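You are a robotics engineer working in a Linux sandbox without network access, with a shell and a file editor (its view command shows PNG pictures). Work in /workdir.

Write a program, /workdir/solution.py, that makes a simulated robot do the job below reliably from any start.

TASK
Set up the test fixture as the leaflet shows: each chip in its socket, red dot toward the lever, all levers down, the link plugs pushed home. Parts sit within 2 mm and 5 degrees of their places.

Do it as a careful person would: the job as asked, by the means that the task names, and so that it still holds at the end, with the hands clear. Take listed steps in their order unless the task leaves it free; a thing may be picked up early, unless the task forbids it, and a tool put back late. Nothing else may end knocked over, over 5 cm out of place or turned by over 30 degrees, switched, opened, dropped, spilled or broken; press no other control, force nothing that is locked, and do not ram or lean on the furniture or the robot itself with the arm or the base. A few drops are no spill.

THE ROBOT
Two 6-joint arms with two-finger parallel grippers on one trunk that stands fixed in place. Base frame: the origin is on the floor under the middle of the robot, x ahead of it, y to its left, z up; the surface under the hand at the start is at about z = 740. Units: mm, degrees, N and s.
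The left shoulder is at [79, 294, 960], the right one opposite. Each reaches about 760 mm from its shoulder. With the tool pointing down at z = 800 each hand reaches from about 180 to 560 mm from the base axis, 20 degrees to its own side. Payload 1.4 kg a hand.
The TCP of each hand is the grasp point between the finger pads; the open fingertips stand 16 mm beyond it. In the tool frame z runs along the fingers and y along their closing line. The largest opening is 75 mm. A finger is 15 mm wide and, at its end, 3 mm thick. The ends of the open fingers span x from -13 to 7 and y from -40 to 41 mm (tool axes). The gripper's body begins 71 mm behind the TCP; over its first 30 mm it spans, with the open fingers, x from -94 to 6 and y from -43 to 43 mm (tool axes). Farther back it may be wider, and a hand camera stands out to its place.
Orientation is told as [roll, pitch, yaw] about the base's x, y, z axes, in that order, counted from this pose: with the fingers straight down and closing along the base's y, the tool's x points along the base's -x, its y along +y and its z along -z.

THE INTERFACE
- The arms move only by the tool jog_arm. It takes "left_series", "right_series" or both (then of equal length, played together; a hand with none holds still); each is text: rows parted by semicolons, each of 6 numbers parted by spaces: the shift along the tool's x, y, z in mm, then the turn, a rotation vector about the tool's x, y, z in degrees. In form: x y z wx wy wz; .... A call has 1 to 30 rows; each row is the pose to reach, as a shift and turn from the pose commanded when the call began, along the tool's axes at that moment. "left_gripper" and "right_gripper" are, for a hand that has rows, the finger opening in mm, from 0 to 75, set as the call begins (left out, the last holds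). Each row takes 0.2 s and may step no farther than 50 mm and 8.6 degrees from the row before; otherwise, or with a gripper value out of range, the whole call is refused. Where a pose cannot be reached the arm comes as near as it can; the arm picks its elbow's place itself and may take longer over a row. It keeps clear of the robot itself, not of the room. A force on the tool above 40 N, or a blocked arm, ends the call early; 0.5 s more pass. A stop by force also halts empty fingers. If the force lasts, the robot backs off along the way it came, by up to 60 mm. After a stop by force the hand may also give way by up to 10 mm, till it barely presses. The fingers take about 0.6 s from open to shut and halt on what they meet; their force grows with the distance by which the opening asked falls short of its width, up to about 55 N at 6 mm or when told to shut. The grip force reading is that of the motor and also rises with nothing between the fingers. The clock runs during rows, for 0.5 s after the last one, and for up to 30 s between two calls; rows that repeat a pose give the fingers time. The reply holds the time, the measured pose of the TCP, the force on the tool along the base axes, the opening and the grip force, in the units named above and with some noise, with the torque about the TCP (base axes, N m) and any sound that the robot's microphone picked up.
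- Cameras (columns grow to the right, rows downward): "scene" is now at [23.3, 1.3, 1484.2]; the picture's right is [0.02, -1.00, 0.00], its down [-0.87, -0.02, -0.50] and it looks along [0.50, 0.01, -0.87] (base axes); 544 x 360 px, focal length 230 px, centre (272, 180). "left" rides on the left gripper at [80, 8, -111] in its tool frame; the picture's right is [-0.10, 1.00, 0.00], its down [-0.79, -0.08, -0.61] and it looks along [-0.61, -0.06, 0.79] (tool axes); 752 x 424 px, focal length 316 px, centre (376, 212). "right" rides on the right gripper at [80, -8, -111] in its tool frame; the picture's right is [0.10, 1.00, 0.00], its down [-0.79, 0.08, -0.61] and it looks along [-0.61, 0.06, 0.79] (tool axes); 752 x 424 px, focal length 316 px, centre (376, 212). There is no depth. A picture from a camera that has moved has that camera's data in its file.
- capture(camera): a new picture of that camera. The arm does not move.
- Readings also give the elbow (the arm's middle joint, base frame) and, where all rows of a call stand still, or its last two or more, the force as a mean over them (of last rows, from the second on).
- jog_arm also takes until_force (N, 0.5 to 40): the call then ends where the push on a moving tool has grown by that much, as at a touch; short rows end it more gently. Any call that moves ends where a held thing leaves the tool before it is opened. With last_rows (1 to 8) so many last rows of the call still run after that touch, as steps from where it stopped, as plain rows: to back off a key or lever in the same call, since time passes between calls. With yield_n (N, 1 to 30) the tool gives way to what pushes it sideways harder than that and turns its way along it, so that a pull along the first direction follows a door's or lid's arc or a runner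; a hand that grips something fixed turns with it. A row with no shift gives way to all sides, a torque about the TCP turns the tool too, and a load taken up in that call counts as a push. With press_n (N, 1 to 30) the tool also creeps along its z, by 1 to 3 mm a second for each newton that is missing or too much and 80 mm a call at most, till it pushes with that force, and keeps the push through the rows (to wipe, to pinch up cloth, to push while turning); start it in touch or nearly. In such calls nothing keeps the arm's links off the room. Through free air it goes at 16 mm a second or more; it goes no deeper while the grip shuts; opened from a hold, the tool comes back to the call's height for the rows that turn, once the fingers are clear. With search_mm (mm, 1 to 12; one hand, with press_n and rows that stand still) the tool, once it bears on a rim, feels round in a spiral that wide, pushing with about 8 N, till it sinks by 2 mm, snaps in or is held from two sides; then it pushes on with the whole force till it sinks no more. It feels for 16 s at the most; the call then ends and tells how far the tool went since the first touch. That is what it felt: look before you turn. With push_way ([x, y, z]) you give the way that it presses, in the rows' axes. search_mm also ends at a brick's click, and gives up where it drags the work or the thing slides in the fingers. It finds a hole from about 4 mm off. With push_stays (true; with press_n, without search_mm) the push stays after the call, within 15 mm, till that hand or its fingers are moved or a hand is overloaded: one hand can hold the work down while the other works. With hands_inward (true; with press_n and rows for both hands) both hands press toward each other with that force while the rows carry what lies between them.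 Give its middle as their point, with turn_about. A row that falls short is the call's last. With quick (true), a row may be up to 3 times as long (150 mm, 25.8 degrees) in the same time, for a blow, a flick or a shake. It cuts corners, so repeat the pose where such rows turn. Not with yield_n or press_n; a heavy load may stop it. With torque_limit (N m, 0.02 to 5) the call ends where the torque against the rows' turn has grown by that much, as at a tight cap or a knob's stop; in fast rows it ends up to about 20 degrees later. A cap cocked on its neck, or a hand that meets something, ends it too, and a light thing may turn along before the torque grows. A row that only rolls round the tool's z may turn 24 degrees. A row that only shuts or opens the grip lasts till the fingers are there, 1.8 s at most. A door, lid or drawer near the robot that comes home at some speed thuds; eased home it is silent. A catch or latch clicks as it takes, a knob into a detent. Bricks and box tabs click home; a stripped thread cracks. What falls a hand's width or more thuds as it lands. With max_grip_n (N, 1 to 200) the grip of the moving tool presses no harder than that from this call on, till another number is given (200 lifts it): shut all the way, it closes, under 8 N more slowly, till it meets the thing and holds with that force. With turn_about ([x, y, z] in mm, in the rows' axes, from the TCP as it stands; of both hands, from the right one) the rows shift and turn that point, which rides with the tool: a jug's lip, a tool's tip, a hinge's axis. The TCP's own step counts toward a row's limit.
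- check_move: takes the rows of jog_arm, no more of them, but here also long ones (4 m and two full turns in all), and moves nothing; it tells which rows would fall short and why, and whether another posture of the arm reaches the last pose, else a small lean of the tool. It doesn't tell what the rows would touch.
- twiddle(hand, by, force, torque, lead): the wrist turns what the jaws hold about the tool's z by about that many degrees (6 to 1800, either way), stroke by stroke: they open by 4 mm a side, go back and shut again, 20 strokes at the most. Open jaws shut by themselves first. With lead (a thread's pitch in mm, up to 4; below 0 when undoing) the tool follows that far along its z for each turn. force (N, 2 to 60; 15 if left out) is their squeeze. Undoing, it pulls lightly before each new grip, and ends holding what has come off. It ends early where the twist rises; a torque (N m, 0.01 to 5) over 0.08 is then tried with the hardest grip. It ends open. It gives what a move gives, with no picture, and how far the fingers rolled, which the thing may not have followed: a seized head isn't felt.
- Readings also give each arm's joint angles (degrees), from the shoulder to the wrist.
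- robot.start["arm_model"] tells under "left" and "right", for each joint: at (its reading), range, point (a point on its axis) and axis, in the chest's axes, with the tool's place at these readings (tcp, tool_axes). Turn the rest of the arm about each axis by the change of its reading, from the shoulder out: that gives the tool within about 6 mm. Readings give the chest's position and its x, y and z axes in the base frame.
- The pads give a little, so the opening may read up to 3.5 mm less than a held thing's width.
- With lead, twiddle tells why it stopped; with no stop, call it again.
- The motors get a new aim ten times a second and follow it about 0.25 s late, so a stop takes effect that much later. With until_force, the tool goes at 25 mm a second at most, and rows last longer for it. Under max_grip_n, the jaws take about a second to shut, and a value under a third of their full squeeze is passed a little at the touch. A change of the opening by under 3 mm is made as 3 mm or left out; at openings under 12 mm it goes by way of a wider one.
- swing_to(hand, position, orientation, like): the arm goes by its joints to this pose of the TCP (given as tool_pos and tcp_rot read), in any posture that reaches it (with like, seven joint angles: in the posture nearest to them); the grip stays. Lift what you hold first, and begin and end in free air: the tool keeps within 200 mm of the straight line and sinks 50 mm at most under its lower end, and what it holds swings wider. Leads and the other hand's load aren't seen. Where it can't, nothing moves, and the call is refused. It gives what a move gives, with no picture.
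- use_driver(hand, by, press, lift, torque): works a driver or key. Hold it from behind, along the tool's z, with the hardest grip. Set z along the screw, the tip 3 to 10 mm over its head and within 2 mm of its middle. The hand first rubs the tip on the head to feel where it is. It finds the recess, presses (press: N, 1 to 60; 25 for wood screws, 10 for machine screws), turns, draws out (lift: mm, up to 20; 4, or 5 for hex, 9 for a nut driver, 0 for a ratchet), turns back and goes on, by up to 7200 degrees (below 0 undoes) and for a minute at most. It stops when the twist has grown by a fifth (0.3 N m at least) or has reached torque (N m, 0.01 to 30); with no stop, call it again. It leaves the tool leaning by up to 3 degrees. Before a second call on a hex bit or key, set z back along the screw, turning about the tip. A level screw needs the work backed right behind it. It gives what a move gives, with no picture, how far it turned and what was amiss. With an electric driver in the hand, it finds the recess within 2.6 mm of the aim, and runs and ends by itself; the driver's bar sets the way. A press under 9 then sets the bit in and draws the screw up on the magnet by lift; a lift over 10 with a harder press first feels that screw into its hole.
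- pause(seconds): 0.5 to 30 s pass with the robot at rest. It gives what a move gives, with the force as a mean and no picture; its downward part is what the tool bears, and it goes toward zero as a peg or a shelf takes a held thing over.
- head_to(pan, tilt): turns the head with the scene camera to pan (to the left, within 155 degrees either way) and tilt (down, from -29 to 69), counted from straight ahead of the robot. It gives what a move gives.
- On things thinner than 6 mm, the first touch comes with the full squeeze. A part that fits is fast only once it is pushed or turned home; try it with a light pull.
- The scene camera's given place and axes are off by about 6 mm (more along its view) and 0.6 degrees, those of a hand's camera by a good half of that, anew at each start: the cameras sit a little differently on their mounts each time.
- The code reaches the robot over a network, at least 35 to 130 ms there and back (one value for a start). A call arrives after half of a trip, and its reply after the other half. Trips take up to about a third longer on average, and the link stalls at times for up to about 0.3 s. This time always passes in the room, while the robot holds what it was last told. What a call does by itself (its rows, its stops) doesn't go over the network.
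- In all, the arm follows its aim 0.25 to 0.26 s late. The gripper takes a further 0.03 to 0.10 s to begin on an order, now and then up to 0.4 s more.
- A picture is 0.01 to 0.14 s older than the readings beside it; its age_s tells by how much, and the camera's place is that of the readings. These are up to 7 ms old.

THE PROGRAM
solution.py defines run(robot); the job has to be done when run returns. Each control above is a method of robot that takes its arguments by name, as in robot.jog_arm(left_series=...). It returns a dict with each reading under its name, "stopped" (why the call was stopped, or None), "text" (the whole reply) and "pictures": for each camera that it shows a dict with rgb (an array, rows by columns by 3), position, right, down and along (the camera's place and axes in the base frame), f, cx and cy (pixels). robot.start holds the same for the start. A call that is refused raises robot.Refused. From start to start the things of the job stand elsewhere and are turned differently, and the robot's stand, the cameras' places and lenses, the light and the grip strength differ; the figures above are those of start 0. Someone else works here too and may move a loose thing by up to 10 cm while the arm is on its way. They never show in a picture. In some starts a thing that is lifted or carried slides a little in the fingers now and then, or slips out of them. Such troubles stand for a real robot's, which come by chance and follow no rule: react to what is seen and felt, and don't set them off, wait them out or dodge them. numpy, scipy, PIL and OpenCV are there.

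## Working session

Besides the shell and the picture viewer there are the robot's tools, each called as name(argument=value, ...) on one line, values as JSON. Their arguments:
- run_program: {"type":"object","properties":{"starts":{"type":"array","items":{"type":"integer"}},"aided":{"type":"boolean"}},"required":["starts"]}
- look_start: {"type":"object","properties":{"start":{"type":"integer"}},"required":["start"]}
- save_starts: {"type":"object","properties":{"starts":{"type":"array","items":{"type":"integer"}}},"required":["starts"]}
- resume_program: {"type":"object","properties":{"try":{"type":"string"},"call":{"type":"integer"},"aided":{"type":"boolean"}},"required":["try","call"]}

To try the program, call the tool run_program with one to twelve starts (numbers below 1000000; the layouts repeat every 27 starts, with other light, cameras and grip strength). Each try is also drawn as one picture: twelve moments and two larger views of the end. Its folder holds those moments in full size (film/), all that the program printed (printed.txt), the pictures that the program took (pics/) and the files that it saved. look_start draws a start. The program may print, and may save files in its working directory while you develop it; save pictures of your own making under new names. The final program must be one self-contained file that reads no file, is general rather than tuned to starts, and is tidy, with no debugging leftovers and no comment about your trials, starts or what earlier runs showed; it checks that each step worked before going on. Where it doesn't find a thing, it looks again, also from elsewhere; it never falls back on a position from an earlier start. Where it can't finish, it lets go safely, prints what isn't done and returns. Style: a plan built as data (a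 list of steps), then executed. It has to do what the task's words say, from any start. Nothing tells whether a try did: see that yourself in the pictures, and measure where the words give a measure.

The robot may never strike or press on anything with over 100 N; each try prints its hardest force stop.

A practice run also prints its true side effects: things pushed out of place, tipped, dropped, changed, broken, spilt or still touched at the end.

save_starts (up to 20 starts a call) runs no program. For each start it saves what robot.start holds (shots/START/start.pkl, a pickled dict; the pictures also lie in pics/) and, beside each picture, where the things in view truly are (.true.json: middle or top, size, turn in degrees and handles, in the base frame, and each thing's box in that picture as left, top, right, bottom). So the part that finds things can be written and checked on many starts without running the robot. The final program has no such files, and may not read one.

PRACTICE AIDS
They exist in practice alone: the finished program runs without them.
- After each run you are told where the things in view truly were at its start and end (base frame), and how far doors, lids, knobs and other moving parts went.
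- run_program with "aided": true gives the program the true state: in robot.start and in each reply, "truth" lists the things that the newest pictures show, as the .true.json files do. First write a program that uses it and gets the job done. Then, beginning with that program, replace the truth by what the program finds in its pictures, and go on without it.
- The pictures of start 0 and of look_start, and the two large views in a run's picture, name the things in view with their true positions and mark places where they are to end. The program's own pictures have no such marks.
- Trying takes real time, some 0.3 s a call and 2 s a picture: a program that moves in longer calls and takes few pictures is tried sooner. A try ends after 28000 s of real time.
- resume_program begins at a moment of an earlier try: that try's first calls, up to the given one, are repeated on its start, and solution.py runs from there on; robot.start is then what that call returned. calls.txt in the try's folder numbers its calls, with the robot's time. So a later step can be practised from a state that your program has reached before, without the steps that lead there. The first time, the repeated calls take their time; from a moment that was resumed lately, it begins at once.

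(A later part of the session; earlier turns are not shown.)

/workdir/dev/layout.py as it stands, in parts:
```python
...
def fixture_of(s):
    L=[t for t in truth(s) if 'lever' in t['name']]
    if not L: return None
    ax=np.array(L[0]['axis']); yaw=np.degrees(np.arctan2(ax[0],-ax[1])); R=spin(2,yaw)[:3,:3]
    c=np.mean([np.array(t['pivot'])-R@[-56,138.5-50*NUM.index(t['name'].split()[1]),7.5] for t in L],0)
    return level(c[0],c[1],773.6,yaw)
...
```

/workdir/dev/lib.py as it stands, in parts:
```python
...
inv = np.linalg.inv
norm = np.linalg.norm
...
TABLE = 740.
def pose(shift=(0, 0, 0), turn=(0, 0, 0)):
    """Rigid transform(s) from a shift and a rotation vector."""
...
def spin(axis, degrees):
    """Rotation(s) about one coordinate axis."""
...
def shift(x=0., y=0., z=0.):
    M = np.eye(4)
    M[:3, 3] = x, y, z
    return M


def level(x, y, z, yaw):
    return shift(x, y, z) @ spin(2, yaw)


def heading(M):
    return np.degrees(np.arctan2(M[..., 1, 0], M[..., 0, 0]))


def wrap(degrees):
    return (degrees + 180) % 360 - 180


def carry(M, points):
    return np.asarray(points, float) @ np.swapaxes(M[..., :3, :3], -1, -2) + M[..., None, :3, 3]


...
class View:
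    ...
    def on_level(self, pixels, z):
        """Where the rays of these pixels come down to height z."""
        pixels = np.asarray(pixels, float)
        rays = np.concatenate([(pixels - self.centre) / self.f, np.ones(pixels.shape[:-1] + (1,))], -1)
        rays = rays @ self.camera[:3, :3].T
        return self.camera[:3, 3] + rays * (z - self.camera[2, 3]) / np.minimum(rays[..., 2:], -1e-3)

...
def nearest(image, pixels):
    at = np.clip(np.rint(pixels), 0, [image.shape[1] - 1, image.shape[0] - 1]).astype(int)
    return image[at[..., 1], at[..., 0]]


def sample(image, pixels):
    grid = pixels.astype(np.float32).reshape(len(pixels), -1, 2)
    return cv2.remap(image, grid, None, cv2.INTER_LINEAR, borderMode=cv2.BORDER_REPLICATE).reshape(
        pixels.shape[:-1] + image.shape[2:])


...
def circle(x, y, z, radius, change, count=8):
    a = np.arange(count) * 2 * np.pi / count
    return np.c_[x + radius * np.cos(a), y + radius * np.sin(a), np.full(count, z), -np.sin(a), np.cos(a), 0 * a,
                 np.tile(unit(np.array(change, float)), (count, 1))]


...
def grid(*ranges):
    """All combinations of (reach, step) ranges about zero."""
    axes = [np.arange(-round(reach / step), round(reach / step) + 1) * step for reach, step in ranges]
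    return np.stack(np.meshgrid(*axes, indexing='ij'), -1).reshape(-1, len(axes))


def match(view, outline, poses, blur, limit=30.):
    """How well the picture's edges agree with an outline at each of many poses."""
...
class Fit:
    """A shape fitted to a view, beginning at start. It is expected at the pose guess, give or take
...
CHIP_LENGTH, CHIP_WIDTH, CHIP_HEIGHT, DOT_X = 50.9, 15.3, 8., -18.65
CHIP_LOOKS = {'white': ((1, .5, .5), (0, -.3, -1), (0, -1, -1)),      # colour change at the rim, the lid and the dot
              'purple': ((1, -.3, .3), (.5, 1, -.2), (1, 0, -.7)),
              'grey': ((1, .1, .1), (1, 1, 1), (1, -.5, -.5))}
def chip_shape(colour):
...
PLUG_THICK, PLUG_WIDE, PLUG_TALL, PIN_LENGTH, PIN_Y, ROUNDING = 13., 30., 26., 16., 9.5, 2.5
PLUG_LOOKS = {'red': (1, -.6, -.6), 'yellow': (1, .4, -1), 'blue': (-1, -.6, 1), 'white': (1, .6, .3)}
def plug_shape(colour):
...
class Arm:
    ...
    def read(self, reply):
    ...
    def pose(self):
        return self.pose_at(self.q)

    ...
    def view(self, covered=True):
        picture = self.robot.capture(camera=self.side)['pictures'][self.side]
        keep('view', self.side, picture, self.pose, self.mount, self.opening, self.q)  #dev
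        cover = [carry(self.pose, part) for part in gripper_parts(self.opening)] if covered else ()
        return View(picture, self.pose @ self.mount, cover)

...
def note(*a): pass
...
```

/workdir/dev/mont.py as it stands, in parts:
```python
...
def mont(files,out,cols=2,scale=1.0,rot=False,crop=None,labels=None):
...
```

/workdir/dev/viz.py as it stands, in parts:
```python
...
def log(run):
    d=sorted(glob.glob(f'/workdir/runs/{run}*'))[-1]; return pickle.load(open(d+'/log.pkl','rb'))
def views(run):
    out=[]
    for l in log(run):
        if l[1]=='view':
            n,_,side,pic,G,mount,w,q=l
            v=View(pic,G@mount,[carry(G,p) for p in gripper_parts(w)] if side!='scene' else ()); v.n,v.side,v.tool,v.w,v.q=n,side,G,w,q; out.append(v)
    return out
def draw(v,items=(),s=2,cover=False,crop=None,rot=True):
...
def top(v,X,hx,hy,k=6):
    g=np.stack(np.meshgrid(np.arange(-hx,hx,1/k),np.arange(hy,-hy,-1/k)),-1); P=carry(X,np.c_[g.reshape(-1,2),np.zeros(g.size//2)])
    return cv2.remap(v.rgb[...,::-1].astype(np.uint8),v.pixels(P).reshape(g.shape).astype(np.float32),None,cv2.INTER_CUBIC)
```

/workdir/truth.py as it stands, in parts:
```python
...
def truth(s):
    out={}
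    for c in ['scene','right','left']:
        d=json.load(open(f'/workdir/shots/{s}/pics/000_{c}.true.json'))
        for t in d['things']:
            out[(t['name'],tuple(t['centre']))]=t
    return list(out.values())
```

```bash
cd /workdir && cat src/50_bench.py dev/rec.py dev/viz.py dev/layout.py truth.py exp/e5.py
```

```text
# ---------------------------------------------------------------- the bench: what stands where

CELL, CORNER, CELLS = 2., np.array([-100., -900.]), (560, 900)
PARKED = np.array([-25., -5, 100, 70, 90, 0])


def cells_of(points):
    return (points[..., 1::-1] - CORNER[::-1]) / CELL


def hand_points(arm, opening):
    """Points spread over the hand, and which of them belong to the fingertips."""
    steps = np.linspace(0, 1, 9)[:, None, None, None]
    solids = gripper_parts(opening) + [carry(arm.mount, CAMERA), np.array([(0, 0, -112), carry(arm.mount, [(0, 0, -12)])[0]])]
    points = np.vstack([(c[:, None] + steps * (c - c[:, None])).reshape(-1, 3) for c in solids])
    corners = np.vstack(solids)
    spacing = np.where(points[:, 2:] > -12, 3., 11.)
    points = np.vstack([corners, points[np.unique(np.floor(points / spacing) + spacing / 100, axis=0, return_index=True)[1]]])
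    return points, points[:, 2] > -12


class Heights:
    """How high things stand all over the table."""

    def __init__(self, ground):
        self.tight = ground.copy()
        self.wide = None

    def add(self, X, low, high):
        corners = carry(X, box(low, high))
        hull = cv2.convexHull(np.rint(cells_of(corners) * 16).astype(np.int32))
        (u, v), (w, h) = np.maximum(hull[:, 0].min(0) // 16 - 1, 0), np.ptp(hull[:, 0], axis=0) // 16 + 4
        window = self.tight[v:v + h, u:u + w]
        if window.size:
            patch = cv2.fillConvexPoly(np.zeros_like(window), hull - np.int32([16 * u, 16 * v]), float(corners[:, 2].max()), 8, 4)
            np.maximum(window, patch, out=window)

    def under(self, points):
        return nearest(self.tight, cells_of(points))

    def clearance(self, G, hand):
        """Height of the fingertips, and of the rest of the hand, over whatever is below them."""
        if self.wide is None:
            self.wide = cv2.dilate(self.tight, cv2.getStructuringElement(cv2.MORPH_ELLIPSE, (7, 7)))
        points, tips = hand
        P, Q = carry(G, points[tips]), carry(G, points[~tips])
        return (P[..., 2] - self.under(P)).min(-1), (Q[..., 2] - nearest(self.wide, cells_of(Q))).min(-1)


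def blobs(mask, least):
    """Pixel lists of a mask's connected parts, the largest first."""
    count, labels, stats, _ = cv2.connectedComponentsWithStats(mask.astype(np.uint8))
    found = []
    for k in 1 + np.argsort(-stats[1:, 4]):
        x, y, w, h, area = stats[k]
        if area >= least:
            found.append(np.argwhere(labels[y:y + h, x:x + w] == k)[:, ::-1] + [x, y])
    return found


def spot_fixture(view):
    """The fixture's pose in a picture from afar, or None."""
    r, g, b = np.moveaxis(view.soft + 8, 2, 0)
    green = (g > 1.25 * r) & (g > 1.06 * b) & (g > 35)
    fits = []
    for blob in blobs(cv2.morphologyEx(green.astype(np.uint8), cv2.MORPH_CLOSE, np.ones((5, 5))), 300)[:4]:
        (x, y), (a, b), angle = cv2.minAreaRect(view.on_level(blob, BOARD)[:, :2].astype(np.float32))
        if not (120 < min(a, b) < 230 and 230 < max(a, b) < 380):
            continue
        yaw = angle + 90 * (a > b)
        guess = level(x, y, BOARD, yaw + 180 * (abs(wrap(yaw - np.degrees(np.arctan2(y, x)))) > 90))
        tries = grid((15, 3), (36, 3), (6, 1.5))
        poses = guess @ pose(tries * [1, 1, 0], tries * [0, 0, 1])
        best = poses[match(view, in_sight(view, fixture_shape, guess)[::2], poses, 1.).argmax()]
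        fits.append(Fit(view, fixture_shape, best, (10, 10, 5, .5, .5, 3), reaches=(3, 2, 2)))
        note('fixture', fits[-1].share, fits[-1].pose[:3, 3], heading(fits[-1].pose))  #dev
    best = max(fits, key=lambda fit: fit.share, default=None)
    return level(*best.pose[:2, 3], BOARD, heading(best.pose)) if best and best.share > .45 else None


class Bench:
    def __init__(self, robot):
        self.robot = robot
        self.arms = [Arm(robot, side) for side in SIDES]
        self.fixture = None
        self.ground = np.full(CELLS, TABLE + 25, np.float32)
        self.things, self.levers_down = [], set()

    def on_board(self):
        """Boxes (fixture frame) around the levers and whatever has been put in."""
        boxes = [((-84, y + 8, 0), (-55, y + 18, 12)) if k in self.levers_down else ((-61, y + 8, 0), (-51, y + 18, 37))
                 for k, y in enumerate(STATIONS)]
        for thing in self.things:
            if thing.home is not None:
                corners = carry(inv(self.fixture) @ thing.pose, box(*thing.bounds))
                boxes.append((corners.min(0), corners.max(0)))
        return boxes

    def heights(self, but=None):
        heights = Heights(self.ground)
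        heights.add(self.fixture, (-85, -161, 0), (85, 161, 1))
        for low, high in self.on_board() + [((-61, y - 11.5, 0), (5, y + 11.5, SOCKET_TOP)) for y in STATIONS]:
            heights.add(self.fixture, low, high)
        for thing in self.things:
            if thing is not but and thing.home is None and thing.pose is not None:
                heights.add(thing.pose, *thing.bounds)
        return heights

    # ---- getting about

    def above(self, arm, G, rise):
        """G lifted, and drawn toward the shoulder as far as the reach demands."""
        inward = unit(np.r_[np.array([60, -300 * arm.s]) - G[:2, 3], 0])
        poses = pose(np.arange(0, 60, 3)[:, None] * inward + [0, 0, rise]) @ G
        room = joint_room(arm.joints_for(poses))
        return poses[(room > 0).argmax() if room.max() > 0 else room.argmax()]

    def travel(self, arm, G, load=None, grip=None):
        """Go to G over the top of everything; load lists points (tool frame) of what the hand holds."""
        for other in self.arms:
            if other is not arm and abs(other.q - PARKED).max() > 5:
                self.park(other)
        self.go(arm, G, load, grip)

    def go(self, arm, G, load=None, grip=None):
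        points, tips = hand_points(arm, max(arm.opening, grip or 0))
        if load is not None:
            points, tips = np.vstack([points, load]), np.r_[tips, np.zeros(len(load), bool)]
        heights, here = self.heights(), arm.pose

        def gap(poses):
            return np.minimum(*heights.clearance(poses, (points, tips)))

        for margin in (25, 45, 70, 100, 140):
            ends = [self.above(arm, X, np.clip(margin - gap(X), 0, margin + 30)) for X in (here, G)]
            a, b = arm.joints_for(np.array(ends))
            path = a + (b - a) * np.linspace(0, 1, 25)[:, None]
            if min(joint_room(a), joint_room(b)) > -4 and gap(arm.pose_at(path)).min() > 16:
                break
        else:
            raise Trouble(f'the {arm.side} arm finds no clear way')
        moved = arm.pose_at(path)
        length = max(norm(np.diff(moved[:, :3, 3], axis=0), axis=1).sum() / (40 if load is None else 26), abs(b - a).max() / 7)
        ease = (1 - np.cos(np.linspace(0, np.pi, 3 + int(1.5 * length))[1:])) / 2
        rise, fall = (arm.joints_for(between(A, B, int(norm(A[:3, 3] - B[:3, 3]) / 14) + 1)) for A, B in ((here, ends[0]), (ends[1], G)))
        if arm.lost_track:
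            arm.follow(rise)
            arm.swing(a)
            rise = rise[-1:]
        if grip is not None and abs(grip - arm.opening) > 2:
            if len(rise) > 1:
                arm.follow(rise)
            arm.follow(np.vstack([a + (b - a) * ease[:, None], fall]), grip=grip, squeeze=200)
        else:
            arm.follow(np.vstack([rise, a + (b - a) * ease[:, None], fall]))
        if abs(b - a).max() > 8:
            arm.touch_up = np.eye(4)

    def park(self, arm):
        self.go(arm, arm.pose_at(PARKED))
        arm.swing(PARKED)

    def vantage(self, arm, point, distance, prefer=(0, 0), spot=(0, -.15)):
        """A pose from which the camera has the point at that distance and spot (tangents) of its picture."""
        toward = np.degrees(np.arctan2(point[1] + 300 * arm.s, point[0] - 60))
        tries = grid((50, 5), (60, 10))
        poses = spin(2, toward + tries[:, 1]) @ spin(1, -tries[:, 0]) @ DOWN
        poses[:, :3, 3] = point - carry(poses @ arm.mount, [unit(np.r_[spot, 1]) * distance])[:, 0]
        gap = np.minimum(*self.heights().clearance(poses, hand_points(arm, 75)))
        cost = np.where(arm.reaches(poses, 4) & (gap > 30), norm((tries - prefer) * [1, .5], axis=1), np.inf)
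        return poses[cost.argmin()] if np.isfinite(cost.min()) else None

    # ---- finding the fixture

    def scene(self, pan):
        self.robot.head_to(pan=pan, tilt=56)
        picture = self.robot.capture(camera='scene')['pictures']['scene']
        keep('view', 'scene', picture, np.eye(4), camera_of(picture), 0, 0)  #dev
        return View(picture, camera_of(picture))

    def sight(self, arm, view):
        """Correct the arm's pose, and the view's, by the fixture in this view."""
        boxes, G = self.on_board(), view.camera @ inv(arm.mount)

        def shape(eye):
            return fixture_shape(eye, boxes)

        fit = Fit(view, shape, self.fixture, (5, 5, 5, 1, 1, 1), G, reaches=(8, 6, 4, 3, 2))
        outline = in_sight(view, shape, self.fixture)[::3]
        if fit.share < .8 and len(outline) > 60:
            poses = view.camera @ pose(turn=grid((11, .65), (11, .65), (8, 1.6))) @ inv(view.camera) @ self.fixture
            scores = match(view, outline, poses, 3)
            for _ in range(4):
                start = poses[scores.argmax()]
                fit = max(fit, Fit(view, shape, self.fixture, (15, 15, 15, 5, 5, 5), G, start, (8, 6, 4, 3, 2)), key=lambda f: f.share)
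                scores[norm(poses[:, :3, 3] - start[:3, 3], axis=1) < 20] = -99
        note('sight', arm.side, fit.share, fit.count, parts(inv(G) @ self.fixture @ inv(fit.pose) @ G))  #dev
        if fit.share < .72 or fit.count < 90:
            return False
        arm.learn(self.fixture @ inv(fit.pose) @ G, fit.information)
        view.camera = arm.pose @ arm.mount
        return True

    def get_bearings(self):
        for arm in self.arms:
            if not arm.find_mount():
                arm.swing(PARKED)
                if not arm.find_mount():
                    raise Trouble(f'the {arm.side} camera does not show its fingers')
            arm.swing(PARKED)
        for pan in (0, 35, -35):
            self.fixture = spot_fixture(self.scene(pan))
            if self.fixture is not None:
                break
        else:
            raise Trouble('the fixture is not in sight')
        for arm in self.arms:
            arm.hub = self.fixture
            for y, distance, prefer in ((50, 290, (0, 0)), (90, 230, (-10, 40)), (0, 230, (25, -20)), (110, 210, (10, -60))):
                G = self.vantage(arm, carry(self.fixture, [(-10, -arm.s * y, 0)])[0], distance, prefer)
                if G is not None:
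                    self.travel(arm, G)
                    self.sight(arm, arm.view())
            if not arm.sightings:
                raise Trouble(f'the {arm.side} camera does not find the fixture')


import pickle, time, traceback
np.set_printoptions(precision=2, suppress=True, linewidth=200)
OUT = open('out.txt', 'w')
LOG = []
def note(*a):
    print('[%d]' % Recorder.calls, *[round(float(x), 2) if isinstance(x, (float, np.floating)) else x for x in a], file=OUT, flush=True)
def keep(*a):
    LOG.append((Recorder.calls,) + a)
class Recorder:
    calls = 0
    def __init__(s, robot):
        s.robot = robot; s.start = robot.start; s.Refused = robot.Refused; s.truth = None
    def __getattr__(s, name):
        def call(**kw):
            d = getattr(s.robot, name)(**kw); Recorder.calls += 1
            if d.get('truth'): s.truth = d['truth']
            keep('call', name, kw, {k: v for k, v in d.items() if k != 'pictures'})
            return d
        return call
def recorded(main):
    def run(robot):
        try:
            main(Recorder(robot))
        except Exception:
            print(traceback.format_exc()[-1500:]); note(traceback.format_exc())
        finally:
            pickle.dump(LOG, open('log.pkl', 'wb'))
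    return run
import sys, pickle, glob; sys.path.insert(0,'/workdir/dev'); sys.path.insert(0,'/workdir')
from lib import *
from mont import mont
def log(run):
    d=sorted(glob.glob(f'/workdir/runs/{run}*'))[-1]; return pickle.load(open(d+'/log.pkl','rb'))
def views(run):
    out=[]
    for l in log(run):
        if l[1]=='view':
            n,_,side,pic,G,mount,w,q=l
            v=View(pic,G@mount,[carry(G,p) for p in gripper_parts(w)] if side!='scene' else ()); v.n,v.side,v.tool,v.w,v.q=n,side,G,w,q; out.append(v)
    return out
def draw(v,items=(),s=2,cover=False,crop=None,rot=True):
    im=v.rgb[...,::-1].astype(np.uint8)
    if cover: im=im.copy(); im[v.open==0,2]=140
    im=cv2.resize(im,None,fx=s,fy=s,interpolation=cv2.INTER_CUBIC)
    for k,(shape,X) in enumerate(items):
        for u in v.pixels(carry(X,in_sight(v,shape,X)[:,:3])):
            cv2.circle(im,tuple(np.rint(((u+.5)*s-.5)*16).astype(int).clip(-1e6,1e6).astype(int).tolist()),16,[(0,0,255),(0,255,0),(255,0,255),(0,255,255)][k%4],-1,cv2.LINE_AA,4)
    if crop is not None:
        c=v.pixels(np.array([crop[0]]))[0]*s; im=cv2.getRectSubPix(im,(int(crop[1]*s),int(crop[2]*s)),tuple(c.tolist()))
    return im[::-1,::-1].copy() if rot else im
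def top(v,X,hx,hy,k=6):
    g=np.stack(np.meshgrid(np.arange(-hx,hx,1/k),np.arange(hy,-hy,-1/k)),-1); P=carry(X,np.c_[g.reshape(-1,2),np.zeros(g.size//2)])
    return cv2.remap(v.rgb[...,::-1].astype(np.uint8),v.pixels(P).reshape(g.shape).astype(np.float32),None,cv2.INTER_CUBIC)
import sys; sys.path.insert(0,'/workdir/dev'); sys.path.insert(0,'/workdir')
from lib import *
from truth import truth
NUM='one two three four five six'.split()
def fixture_of(s):
    L=[t for t in truth(s) if 'lever' in t['name']]
    if not L: return None
    ax=np.array(L[0]['axis']); yaw=np.degrees(np.arctan2(ax[0],-ax[1])); R=spin(2,yaw)[:3,:3]
    c=np.mean([np.array(t['pivot'])-R@[-56,138.5-50*NUM.index(t['name'].split()[1]),7.5] for t in L],0)
    return level(c[0],c[1],773.6,yaw)
if __name__=='__main__':
    from mont import mont
    ims=[]; k=.3
    for s in range(27):
        im=np.full((270,440,3),255,np.uint8); px=lambda P:np.c_[220-P[:,1]*k,275-P[:,0]*k].astype(np.int32)
        def box(M,a,b,col,fill=False,off=0):
            P=px(carry(M,[(-a,-b+off,0),(a,-b+off,0),(a,b+off,0),(-a,b+off,0)])); cv2.fillPoly(im,[P],col) if fill else cv2.polylines(im,[P],True,col,1)
        for y in (300,-300): cv2.circle(im,tuple(px(np.array([[60,y]]))[0].tolist()),int(560*k),(220,220,220),1)
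        F=fixture_of(s)
        if F is not None: box(F,84,160,(0,140,0))
        for t in truth(s):
            if 'size' not in t: continue
            M=level(*t['centre'],t['yaw']); a,b,c=np.array(t['size'])/2
            if 'link' in t['name']:
                col={'red':(0,0,255),'yellow':(0,200,230),'blue':(255,0,0),'white':(120,120,120)}[t['name'].split()[0]]
                box(M,15,13,col,True,-8); box(M,9.5,8,col,False,13)
            elif 'chip rest'==t['name']: box(M,a,b,(0,0,0))
            elif 'holder' in t['name']: box(M,a,b,(150,100,150)); 
            elif 'chip' not in t['name']: box(M,a,b,(200,200,0)); print(s,t['name'],t['centre'],t['yaw'],None if F is None else (inv(F)@M)[:2,3])
        ims.append(im)
    mont(ims,'v/a.png',4)
import json, pickle
def truth(s):
    out={}
    for c in ['scene','right','left']:
        d=json.load(open(f'/workdir/shots/{s}/pics/000_{c}.true.json'))
        for t in d['things']:
            out[(t['name'],tuple(t['centre']))]=t
    return list(out.values())
def run(robot):
    b = Bench(robot); b.get_bearings()
    for arm, pts in zip(b.arms[::-1], ([(-100, -80, 340), (-60, -350, 340), (130, -330, 300), (150, -60, 300)], [(-60, 80, 340), (-20, 290, 340), (-20, 290, 230)])):
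        for x, y, d in pts:
            G = b.vantage(arm, carry(b.fixture, [(x, y, -30)])[0], d, (-15, 0)); note('survey', x, y, G is not None)
            if G is not None:
                b.travel(arm, G); b.sight(arm, arm.view())
    keep('fixture', b.fixture); robot.head_to(pan=150, tilt=-20)
    for arm in b.arms: b.park(arm); arm.swing(np.array([-60., -20, 100, 0, 90, 0]))
```

```bash
cd /workdir && ls runs start0/pics shots/0 shots/0/pics && cat dev/mont.py && python3 -c "
from truth import truth
for t in truth(1): print(t)
"
```

```text
runs:
002_start1
004_start1
006_start1
006_start28
007_start2
007_start7
008_start2
008_start7
009_start7
010_start7
011_start7
012_start2
012_start25

shots/0:
pics
start.pkl

shots/0/pics:
000_left.json
000_left.png
000_left.true.json
000_right.json
000_right.png
000_right.true.json
000_scene.json
000_scene.png
000_scene.true.json

start0/pics:
000_left.json
000_left.png
000_right.json
000_right.png
000_scene.json
000_scene.png
import cv2, numpy as np, sys
def mont(files,out,cols=2,scale=1.0,rot=False,crop=None,labels=None):
    ims=[]
    for i,f in enumerate(files):
        im=cv2.imread(f) if isinstance(f,str) else f.copy()
        if crop: im=im[crop[1]:crop[3],crop[0]:crop[2]]
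        if rot: im=im[::-1,::-1].copy()
        im=cv2.resize(im,None,fx=scale,fy=scale,interpolation=cv2.INTER_CUBIC)
        lab=labels[i] if labels else (f.split('/')[-1][:-4] if isinstance(f,str) else str(i))
        cv2.putText(im,lab,(5,18),0,0.55,(0,0,255),2); ims.append(im)
    h=max(i.shape[0] for i in ims); w=max(i.shape[1] for i in ims)
    ims=[cv2.copyMakeBorder(i,0,h-i.shape[0],0,w-i.shape[1],cv2.BORDER_CONSTANT) for i in ims]
    while len(ims)%cols: ims.append(ims[0]*0)
    cv2.imwrite(out,np.vstack([np.hstack(ims[i:i+cols]) for i in range(0,len(ims),cols)]))
{'name': 'white chip', 'centre': [493.0, 313.0, 755.0], 'size': [16.0, 51.0, 8.0], 'yaw': -92.0, 'tilt': 0, 'foot_top_z': [751.0, 759.0], 'box': [440, 169, 458, 199]}
{'name': 'purple chip', 'centre': [415.0, 363.0, 755.0], 'size': [16.0, 51.0, 8.0], 'yaw': 88.0, 'tilt': 0, 'foot_top_z': [751.0, 759.0], 'box': [486, 114, 512, 153]}
{'name': 'grey chip', 'centre': [491.0, 265.0, 755.0], 'size': [16.0, 51.0, 8.0], 'yaw': -92.0, 'tilt': 0, 'foot_top_z': [751.0, 759.0], 'box': [407, 167, 422, 198]}
{'name': 'purple chip', 'centre': [411.0, 268.0, 755.0], 'size': [16.0, 51.0, 8.0], 'yaw': -92.0, 'tilt': 0, 'foot_top_z': [751.0, 759.0], 'box': [413, 110, 431, 150]}
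{'name': 'white chip', 'centre': [413.0, 315.0, 755.0], 'size': [16.0, 51.0, 8.0], 'yaw': 88.0, 'tilt': 0, 'foot_top_z': [751.0, 759.0], 'box': [450, 112, 471, 151]}
{'name': 'grey chip', 'centre': [495.0, 361.0, 755.0], 'size': [16.0, 51.0, 8.0], 'yaw': -92.0, 'tilt': 0, 'foot_top_z': [751.0, 759.0], 'box': [478, 170, 493, 190]}
{'name': 'red link plug', 'centre': [629.0, 48.0, 746.0], 'size': [30.0, 13.0, 42.0], 'yaw': -40.0, 'tilt': 90, 'foot_top_z': [740.0, 753.0]}
{'name': 'yellow link plug', 'centre': [528.0, -332.0, 746.0], 'size': [30.0, 13.0, 42.0], 'yaw': -174.0, 'tilt': 90, 'foot_top_z': [740.0, 753.0], 'box': [14, 183, 53, 202]}
{'name': 'blue link plug', 'centre': [558.0, -190.0, 746.0], 'size': [30.0, 13.0, 42.0], 'yaw': 27.0, 'tilt': 90, 'foot_top_z': [740.0, 753.0], 'box': [113, 200, 144, 221]}
{'name': 'white link plug', 'centre': [384.0, -103.0, 746.0], 'size': [30.0, 13.0, 42.0], 'yaw': 159.0, 'tilt': 90, 'foot_top_z': [740.0, 753.0], 'box': [104, 91, 146, 122]}
{'name': 'socket one lever', 'centre': [454.0, 169.0, 801.0], 'handles': [[454.0, 169.0, 804.0]], 'moves': 'turns', 'axis': [0.0, -1.0, 0.0], 'pivot': [454.0, 169.0, 781.0], 'now': 0.0, 'shut_open': [90.0, 0.0], 'box': [338, 169, 344, 184]}
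{'name': 'socket two lever', 'centre': [454.0, 119.0, 801.0], 'handles': [[454.0, 119.0, 804.0]], 'moves': 'turns', 'axis': [0.0, -1.0, 0.0], 'pivot': [454.0, 119.0, 781.0], 'now': 0.0, 'shut_open': [90.0, 0.0], 'box': [297, 168, 305, 183]}
{'name': 'socket three lever', 'centre': [454.0, 69.0, 801.0], 'handles': [[454.0, 69.0, 804.0]], 'moves': 'turns', 'axis': [0.0, -1.0, 0.0], 'pivot': [454.0, 69.0, 781.0], 'now': 0.0, 'shut_open': [90.0, 0.0], 'box': [257, 168, 267, 183]}
{'name': 'chip rest', 'centre': [453.0, 314.0, 748.0], 'size': [156.0, 160.0, 16.0], 'yaw': -92.0, 'tilt': 0, 'foot_top_z': [740.0, 756.0], 'box': [392, 93, 530, 202]}
{'name': 'socket four lever', 'centre': [454.0, 19.0, 801.0], 'handles': [[454.0, 19.0, 804.0]], 'moves': 'turns', 'axis': [0.0, -1.0, 0.0], 'pivot': [454.0, 19.0, 781.0], 'now': 0.0, 'shut_open': [90.0, 0.0], 'box': [217, 167, 229, 182]}
{'name': 'plug holder', 'centre': [490.0, -250.0, 751.0], 'size': [60.0, 170.0, 23.0], 'yaw': -90.0, 'tilt': 0, 'foot_top_z': [740.0, 763.0], 'box': [4, 118, 119, 218]}
```

View /workdir/start0/pics/000_scene.png

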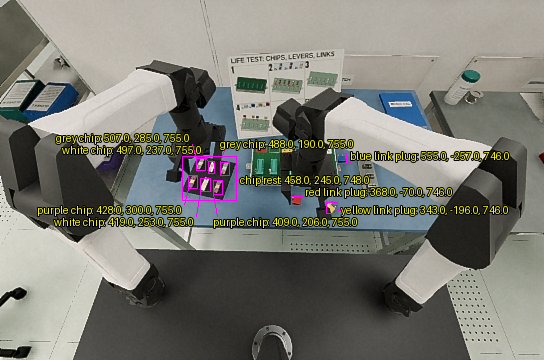

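```bash
cd /workdir && cat > /tmp/a.py <<'E'
import sys; sys.path.insert(0,'/workdir/dev')
from viz import *
V=views('012_start2')
print([(v.n,v.side) for v in V])
mont([draw(v,s=1,rot=v.side!='scene') for v in V[-7:]+[V[2]]],'v/a.png',2)
E
python3 /tmp/a.py; ls runs/012*; cat runs/012_start2/out.txt | head -40
```

```text
[(1, 'left'), (3, 'right'), (6, 'scene'), (8, 'left'), (10, 'left'), (12, 'left'), (14, 'left'), (19, 'right'), (21, 'right'), (23, 'right'), (25, 'right'), (27, 'right'), (29, 'right'), (33, 'left'), (35, 'left'), (37, 'left')]
runs/012_start2:
calls.txt
film
film.png
log.pkl
out.txt
pics
printed.txt
solution.py

runs/012_start25:
calls.txt
film
film.png
log.pkl
out.txt
pics
printed.txt
solution.py
[1] mount left 0.97 [ 1.   -3.2   2.83  0.11 -0.07 -0.15]
[3] mount right 0.96 [ 4.67 -0.55 -2.27  0.04  0.02 -0.06]
[6] fixture 0.82 [ 516.05 -163.58  767.81] -0.25
[8] sight left 0.98 630 [ 2.41 11.48  3.64 -1.56  0.78 -1.8 ]
[10] sight left 0.95 591 [-0.36 -0.61  0.    0.05  0.02  0.06]
[12] sight left 0.96 670 [ 1.91 -0.53 -0.32  0.2   0.33  0.05]
[14] sight left 0.84 612 [-2.03 -1.12 -0.47  0.2   0.2   0.13]
[19] sight right 0.98 732 [-7.69  2.26 -0.43  0.57  1.66 -2.18]
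[21] sight right 0.98 487 [-0.88 -1.76 -1.63 -0.47 -0.04 -0.08]
[23] sight right 0.98 732 [-1.07 -0.77  2.05  0.55  0.36 -0.35]
[25] sight right 0.99 546 [ 2.06  1.87  0.06  0.12  0.13 -0.24]
[25] survey -100 -80 True
[27] sight right 0.99 545 [-0.98 -0.83 -0.06  0.1  -0.01  0.07]
[27] survey -60 -350 True
[29] sight right 0.99 346 [-0.51  2.12  2.19 -0.32  0.22 -0.12]
[29] survey 130 -330 True
[31] sight right 0.88 60 [ 0.99 -2.76 -1.23  0.12 -0.52  0.09]
[31] survey 150 -60 True
[33] sight right 0.95 401 [ 1.24 -1.27  0.96  0.2  -0.05  0.11]
[33] survey -60 80 True
[37] sight left 0.96 617 [-2.28  1.03  0.    0.05 -0.14 -0.11]
[37] survey -20 290 True
[39] sight left 0.87 489 [-1.46 -1.92  0.05  0.15 -0.12  0.2 ]
[39] survey -20 290 True
[41] sight left 0.95 402 [ 0.25  0.   -0.47 -0.17 -0.19  0.08]
```

View /workdir/v/a.png

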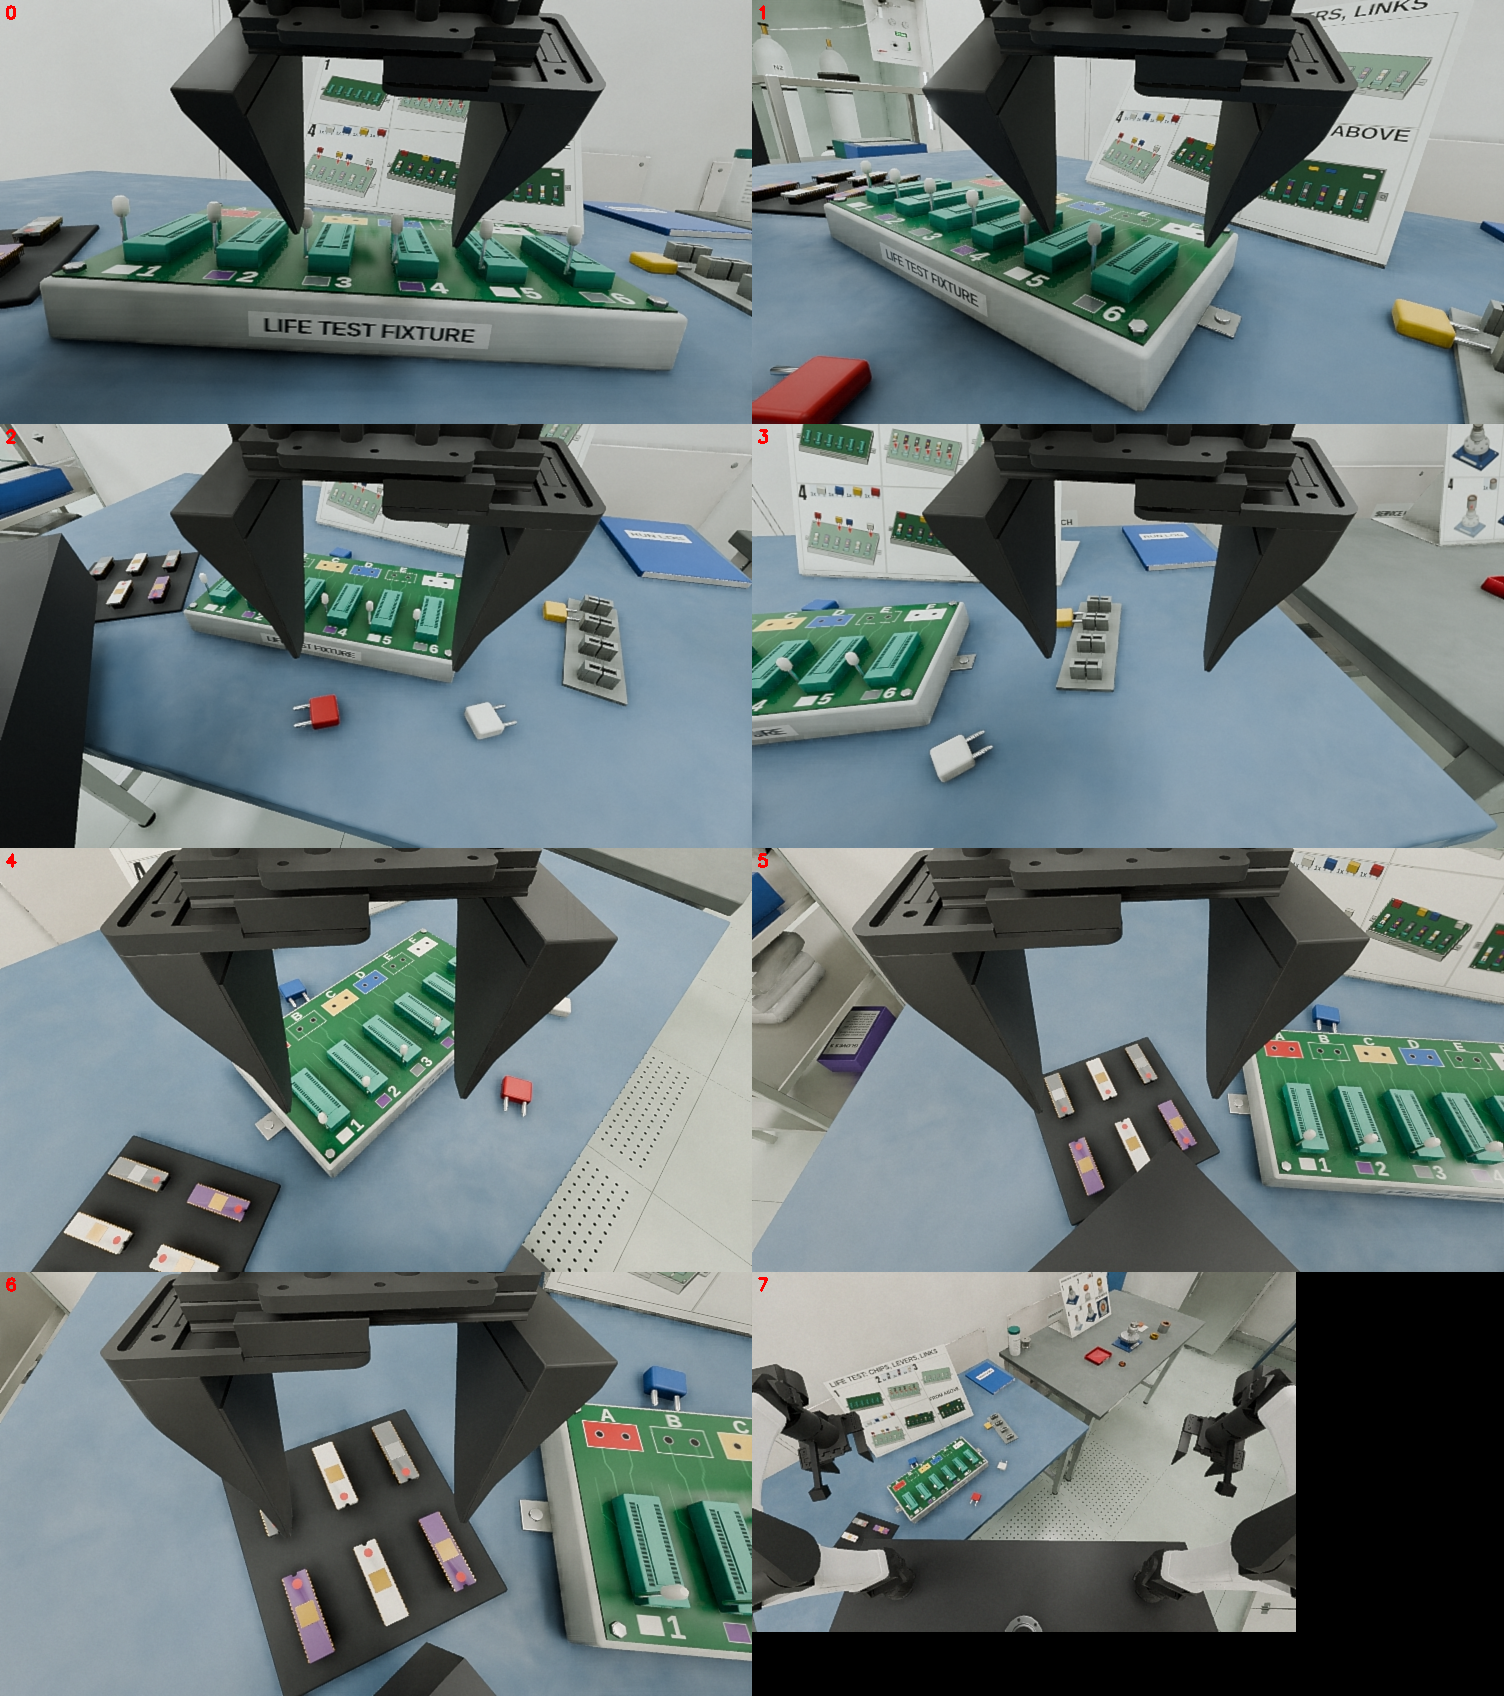

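```bash
cd /workdir && sed -i "s#d=sorted(glob.glob(f'/workdir/runs/{run}\*'))\[-1\]; return#d=sorted(glob.glob(f'/workdir/runs/{run}') or glob.glob(f'/workdir/runs/{run}*'))[-1]; return#" dev/viz.py && cat > /tmp/a.py <<'E'
import sys; sys.path.insert(0,'/workdir/dev')
from viz import *
from truth import truth
ims=[]
for run,s in (('012_start2',2),('012_start25',25)):
    V=views(run); v=V[-1]
    for t in truth(s):
        if t['name'].endswith(' chip'):
            X=level(*t['centre'][:2],759,t['yaw']+90)
            ims.append(top(v,X,36,16,6))
mont(ims,'v/a.png',3)
E
python3 /tmp/a.py
```

```text
(no output)
```

View /workdir/v/a.png

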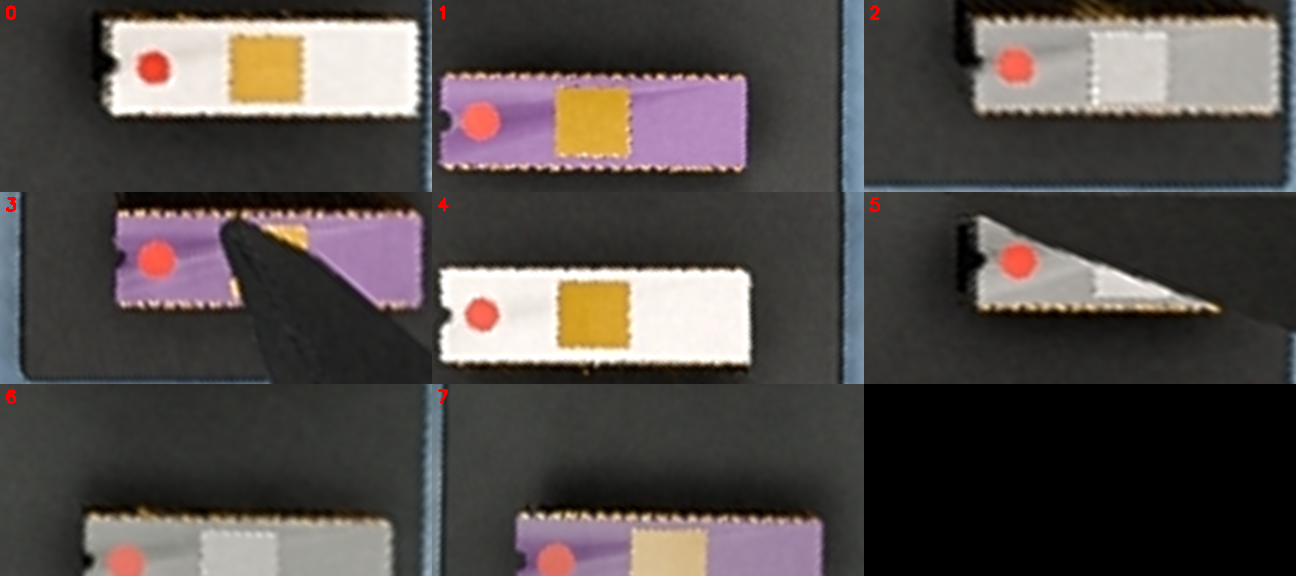

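```bash
cd /workdir && python3 - <<'E'
s=open('src/50_bench.py').read()
i=s.index('def blobs(');j=s.index('def spot_fixture')
blobs=s[i:j]
open('src/50_bench.py','w').write(s[:i]+s[j:])
v=open('src/30_vision.py').read()
v=v.replace('def sample(image, pixels):',blobs+'def sample(image, pixels):')
open('src/30_vision.py','w').write(v)
E
cat > src/37_things.py <<'E'
# ---------------------------------------------------------------- the loose parts

def patch(xs, ys, z=0.):
    return np.array([(x, y, z) for x in xs for y in ys], float)


class Chip:
    kind, bounds, width = 'chip', ((-25.5, -8, -CHIP_HEIGHT), (25.5, 8, 0)), CHIP_WIDTH

    def __init__(self, colour, X):
        self.colour, self.pose, self.shape, self.home = colour, X, chip_shape(colour), None

    @staticmethod
    def colour_at(view, X):
        body, lid, dot = (view.colour(carry(X, points)) for points in (
            patch((-12, -9, 10, 13, 16, 19, 22), (-4, 0, 4)), patch((-3, 0, 3), (-3, 0, 3)), patch((DOT_X - 1, DOT_X + 1), (-1, 1))))
        if body is None or lid is None or dot is None:
            return None
        if body[0] + body[2] > 2.3 * body[1]:
            return 'purple'
        gold = lid[0] / body[0] - lid[2] / body[2]
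        return 'white' if (body[0] / dot[0] - .83) / .17 + (gold - .1) / .12 > 0 else 'grey'

    @staticmethod
    def spot(view):
        """All chips in a view, each with the share of its outline that agrees."""
        r, g, b = np.moveaxis(view.soft + 8, 2, 0)
        found = []
        for blob in blobs((r > 1.45 * g) & (r > 1.4 * b) & (r > 90) & (view.open > 0), 3):
            dot = view.on_level(blob, TABLE + 15)
            if not (1.5 < np.ptp(dot, axis=0).max() < 11 and norm(dot[0] - view.camera[:3, 3]) < 480):
                continue
            poses = shift(*dot.mean(0)) @ spin(2, np.arange(0, 360, 3.)) @ shift(-DOT_X)
            scores = [match(view, chip_shape(colour)((0, 0, 1)), poses, 1.2) for colour in CHIP_LOOKS]
            colour, X = list(CHIP_LOOKS)[np.argmax(np.max(scores, 1))], poses[np.max(scores, 0).argmax()]
            for _ in range(2):
                fit = Fit(view, chip_shape(colour), X, (8, 8, 8, 1, 1, 4), reaches=(4, 3, 2, 2))
                colour, X = Chip.colour_at(view, fit.pose), fit.pose
                if colour is None:
                    break
            note('chip', colour, fit.share, fit.count, X[:3, 3], heading(X))  #dev
            if colour and fit.share > .65 and fit.count > 55:
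                found.append((Chip(colour, X), fit))
        return found


LYING = shift(-PLUG_TALL / 2) @ spin(1, 90)         # a plug on its side, about its body's middle, pins toward -x


class Plug:
    kind, bounds, width = 'plug', ((-6.5, -15, -PIN_LENGTH), (6.5, 15, PLUG_TALL)), PLUG_WIDE

    def __init__(self, colour, X):
        self.colour, self.pose, self.shape, self.home = colour, X, plug_shape(colour), None

    @staticmethod
    def masks(rgb):
        r, g, b = np.moveaxis(rgb + 8, -1, 0)
        return {'red': (r > 1.5 * g) & (r > 1.5 * b), 'yellow': (r > 1.4 * b) & (g > 1.25 * b) & (r > g),
                'blue': (b > 2.1 * r) & (b > 1.35 * g), 'white': (np.minimum(r, b) > .85 * np.maximum(r, b)) & (r > 150) & (g < 1.15 * r)}

    @staticmethod
    def spot(view, colours):
        """The plugs of these colours that lie in a view, each with its fit."""
        places = grid((400, 2), (400, 2)).reshape(401, 401, 2) + view.on_level(view.centre, TABLE)[:2]
        places = np.dstack([places, np.full((401, 401), TABLE + 8)])
        pixels = view.pixels(places)
        clear = (nearest(view.open, pixels) > 0) & (norm(places - view.camera[:3, 3], axis=2) < 480)
        masks, found = Plug.masks(sample(view.soft, pixels)), []
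        tries = grid((6, 3), (6, 3), (177, 6))
        for colour in colours:
            mask, shape, fits = (masks[colour] & clear).astype(np.float32), plug_shape(colour), []
            inside = cv2.blur(mask, (11, 11))
            merit = inside - 1.5 * cv2.blur(mask, (35, 35))
            for _ in range(4):
                v, u = np.unravel_index(merit.argmax(), merit.shape)
                if merit[v, u] < .25:
                    break
                cv2.circle(merit, (int(u), int(v)), 14, -1, -1)
                poses = shift(*places[v, u, :2], TABLE + PLUG_THICK / 2) @ pose(tries * [1, 1, 0], tries * [0, 0, 1]) @ LYING
                scores = np.zeros(len(poses))
                for yaw in np.arange(-165, 180, 30):
                    some = abs(tries[:, 2] - yaw) <= 15
                    eye = (inv(level(*places[v, u], yaw) @ LYING) @ view.camera)[:3, 3]
                    scores[some] = match(view, shape(eye), poses[some], 1.5)
                for _ in range(3):
                    X = poses[scores.argmax()]
                    scores[abs(wrap(tries[:, 2] - tries[scores.argmax(), 2])) < 40] = -99
                    fit = Fit(view, shape, X, (6, 6, 3, 3, 3, 6), X @ inv(LYING), reaches=(5, 4, 3, 2))
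                    inner = view.colour(carry(fit.pose, patch((-3, 3), (-9, 0, 9), 13)))
                    note('plug', colour, merit[v, u], fit.share, fit.count, (fit.pose @ inv(LYING))[:3, 3], heading(fit.pose @ inv(LYING)))  #dev
                    if inner is not None and Plug.masks(inner)[colour]:
                        fits.append(fit)
            best = max(fits, key=lambda fit: fit.share * fit.count, default=None)
            if best and best.share > .6 and best.count > 40:
                found.append((Plug(colour, best.pose), best))
        return found


E
python3 build.py exp/e5.py && cat > dev/td.py <<'E'
import sys,time; sys.path.insert(0,'/workdir/dev')
from viz import *
import lib
from truth import truth
from layout import fixture_of
for run in sys.argv[1:]:
    s=int(run.split('start')[1])%27; V=views(run)
    F=[l for l in log(run) if l[1]=='fixture'][0][2]; T=fixture_of(s)@inv(F)
    tr=truth(s)
    for v in V[3:]:
        if v.side=='scene': continue
        t0=time.time(); C=Chip.spot(v); t1=time.time(); P=Plug.spot(v,PLUG_LOOKS); t2=time.time()
        print(run,v.n,v.side,round(t1-t0,1),round(t2-t1,1))
        for c,f in C:
            X=T@c.pose; t=min([t for t in tr if t['name'].endswith('chip')],key=lambda t:norm(t['centre']-X[:3,3]))
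            print('    chip',c.colour,t['name'][:5],round(f.share,2),f.count,X[:3,3]-t['centre']-[0,0,4],round(wrap(heading(X)-t['yaw']-90),1))
        for c,f in P:
            X=T@c.pose; t=[t for t in tr if t['name'].startswith(c.colour+' link')]
            if not t: print('    plug',c.colour,'no truth',round(f.share,2),f.count,X[:3,3]); continue
            t=t[0]; print('    plug',c.colour,round(f.share,2),f.count,carry(X,[(0,0,5)])[0]-t['centre'],round(wrap(heading(X@inv(LYING))-t['yaw']+90),1))
E
python3 dev/td.py 012_start2 012_start25
```

```text
built 952 lines
012_start2 8 left 0.1 2.3
    chip grey grey  1.0 85 [ -9.55 -18.51   8.46] -2.5
    plug blue 0.66 45 [ 47.88 353.17   2.23] 113.8
    plug white 0.97 72 [ -9.84 -12.47   4.04] -2.5
012_start2 10 left 0.3 2.2
    chip purple purpl 0.96 82 [-5.01 -2.24  6.46] 0.2
    chip grey grey  1.0 85 [-7.04 -2.24  5.21] 0.2
    chip white white 1.0 85 [-3.67 -1.72  2.73] -0.0
    plug white 0.96 66 [ 0.55  0.08 -1.29] -0.4
012_start2 12 left 0.0 2.2
    plug white 0.87 45 [ -22.22 -351.02    1.68] -75.2
012_start2 14 left 0.0 1.4
    plug white 0.89 55 [ 0.65 -0.03 -1.3 ] 0.0
012_start2 19 right 0.1 1.8
    plug white 0.96 64 [1.69 0.62 0.95] -1.9
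012_start2 21 right 0.0 1.3
    plug white 0.97 66 [-1.05 -0.21 -2.56] 0.6
012_start2 23 right 0.1 1.8
    chip grey grey  0.91 77 [-6.99 -4.26  8.14] -0.2
    plug yellow 0.94 49 [ 1.29 -0.82 -2.47] 2.2
012_start2 25 right 0.0 2.2
012_start2 27 right 0.0 1.7
    plug red 1.0 52 [-0.2  -1.17 -3.14] -0.2
    plug white 1.0 76 [-1.14  1.2   1.42] 0.5
012_start2 29 right 0.0 1.7
    plug red 1.0 71 [ 0.62 -3.61 -3.52] -0.4
    plug yellow 1.0 67 [ 0.17 -1.67  0.64] -0.1
012_start2 31 right 0.0 1.7
012_start2 33 right 0.0 1.8
012_start2 37 left 0.2 2.0
    chip purple purpl 0.95 81 [-7.39  1.1   6.76] -0.7
    chip white white 1.0 78 [-4.66 -0.06  3.8 ] -0.3
    chip grey grey  0.87 74 [-9.76  0.21  6.09] -0.6
    chip white white 1.0 85 [-7.11 -0.77  4.17] -0.3
    plug white 1.0 70 [-1.73  0.02 -2.17] -1.1
012_start2 39 left 0.3 1.7
    chip purple purpl 0.92 78 [-1.07  3.32  2.63] -0.4
    chip purple purpl 0.88 75 [-1.29  4.46  1.68] -0.3
    chip grey grey  0.85 63 [-3.5   3.3   3.87] -0.5
    chip white white 1.0 85 [-0.99  3.89  1.87] -0.3
    chip grey grey  0.88 75 [-3.2   4.8   2.55] -0.2
    chip white white 1.0 85 [-3.72  4.32  3.83] -0.3
    plug white 0.93 67 [ 0.9   0.63 -2.62] 0.3
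012_start2 41 left 0.3 2.0
    chip purple purpl 1.0 85 [-0.12  0.33  1.26] -0.1
    chip white white 1.0 85 [-0.5   0.85  1.45] -0.2
    chip grey grey  0.86 73 [-2.85  1.81  2.03] -0.4
    chip white white 0.98 83 [-2.81  1.01  2.4 ] -0.2
012_start25 8 left 0.0 1.7
    plug red 1.0 70 [-27.34  -5.61  -2.65] 0.0
    plug white 0.94 59 [-31.13  -1.76  -5.93] 0.1
012_start25 10 left 0.3 1.5
    chip white purpl 0.73 62 [ 2.33 -8.87 11.31] 0.6
    chip grey grey  0.95 79 [-92.34  22.54   3.17] 0.8
    chip white purpl 1.0 85 [-45.95  10.78   2.44] -179.4
    chip grey grey  0.95 81 [ 0.12 -9.2   9.07] 1.1
    chip white grey  0.99 84 [-45.84   7.37   5.19] 0.5
    plug blue 1.0 62 [ 0.05  1.94 -0.21] 0.6
012_start25 12 left 0.0 2.2
    plug red 0.9 61 [ 2.94 -7.19 -4.26] -0.2
    plug yellow 0.9 62 [-14.24  18.78   5.29] 93.1
    plug white 0.71 41 [134.2  157.26   1.13] 35.2
012_start25 14 left 0.0 1.5
012_start25 19 right 0.0 1.9
    plug yellow 0.97 68 [ 2.28 26.66  4.72] 2.6
    plug white 1.0 48 [123.01 273.25  -3.6 ] 42.9
012_start25 21 right 0.0 1.7
    plug yellow 0.83 54 [ 4.93 -2.52 -1.21] -1.2
012_start25 23 right 0.0 1.4
    plug yellow 0.95 56 [24.12  0.33 -1.2 ] 4.6
    plug white 0.66 46 [ 50.55 383.29   2.44] -168.4
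012_start25 25 right 0.0 1.4
    plug yellow 0.79 58 [ 4.62  2.21 -2.67] -0.8
    plug white 0.85 44 [ 98.49 237.68   1.46] 62.1
012_start25 27 right 0.0 1.5
    plug red 0.97 74 [ 0.59  2.93 -2.43] -0.6
    plug yellow 0.99 73 [ 3.54  3.98 -0.7 ] 0.2
    plug white 0.93 65 [ 1.86  1.16 -0.33] 0.1
012_start25 29 right 0.0 1.2
    plug yellow 1.0 42 [ 3.6   1.17 -1.99] -1.8
    plug white 1.0 67 [ 2.77 -0.67 -0.23] -0.1
012_start25 33 left 0.2 1.9
    chip purple purpl 0.95 81 [-2.49 -3.87 10.71] -0.5
    chip grey grey  0.95 81 [-3.69 -7.02 12.4 ] -0.7
    chip white grey  0.99 84 [-47.69   6.21  12.55] -0.4
    plug red 0.97 68 [-0.64 -1.31 -4.25] -1.6
012_start25 35 left 0.3 1.4
    chip purple purpl 1.0 85 [-93.83  23.21   3.16] 179.6
    chip purple purpl 0.91 77 [-3.61 -3.65  3.22] -0.6
    chip grey grey  0.95 76 [-95.56  19.64   8.7 ] -0.9
    chip white purpl 0.88 75 [-49.11   9.29   4.62] 179.4
    chip grey grey  0.88 75 [-5.42 -5.06  5.17] -0.7
    chip white grey  1.0 85 [-50.17   8.27   5.01] -0.5
012_start25 37 left 0.3 2.1
    chip purple purpl 1.0 85 [-0.89 -0.5   1.94] -0.6
    chip purple purpl 1.0 85 [-91.74  26.57   1.69] 179.7
    chip grey grey  0.89 76 [-2.64 -1.67  4.57] -1.0
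    chip white purpl 1.0 85 [-46.28  12.97   2.03] 179.5
    chip white grey  1.0 85 [-47.21  11.97   3.81] -0.6
```

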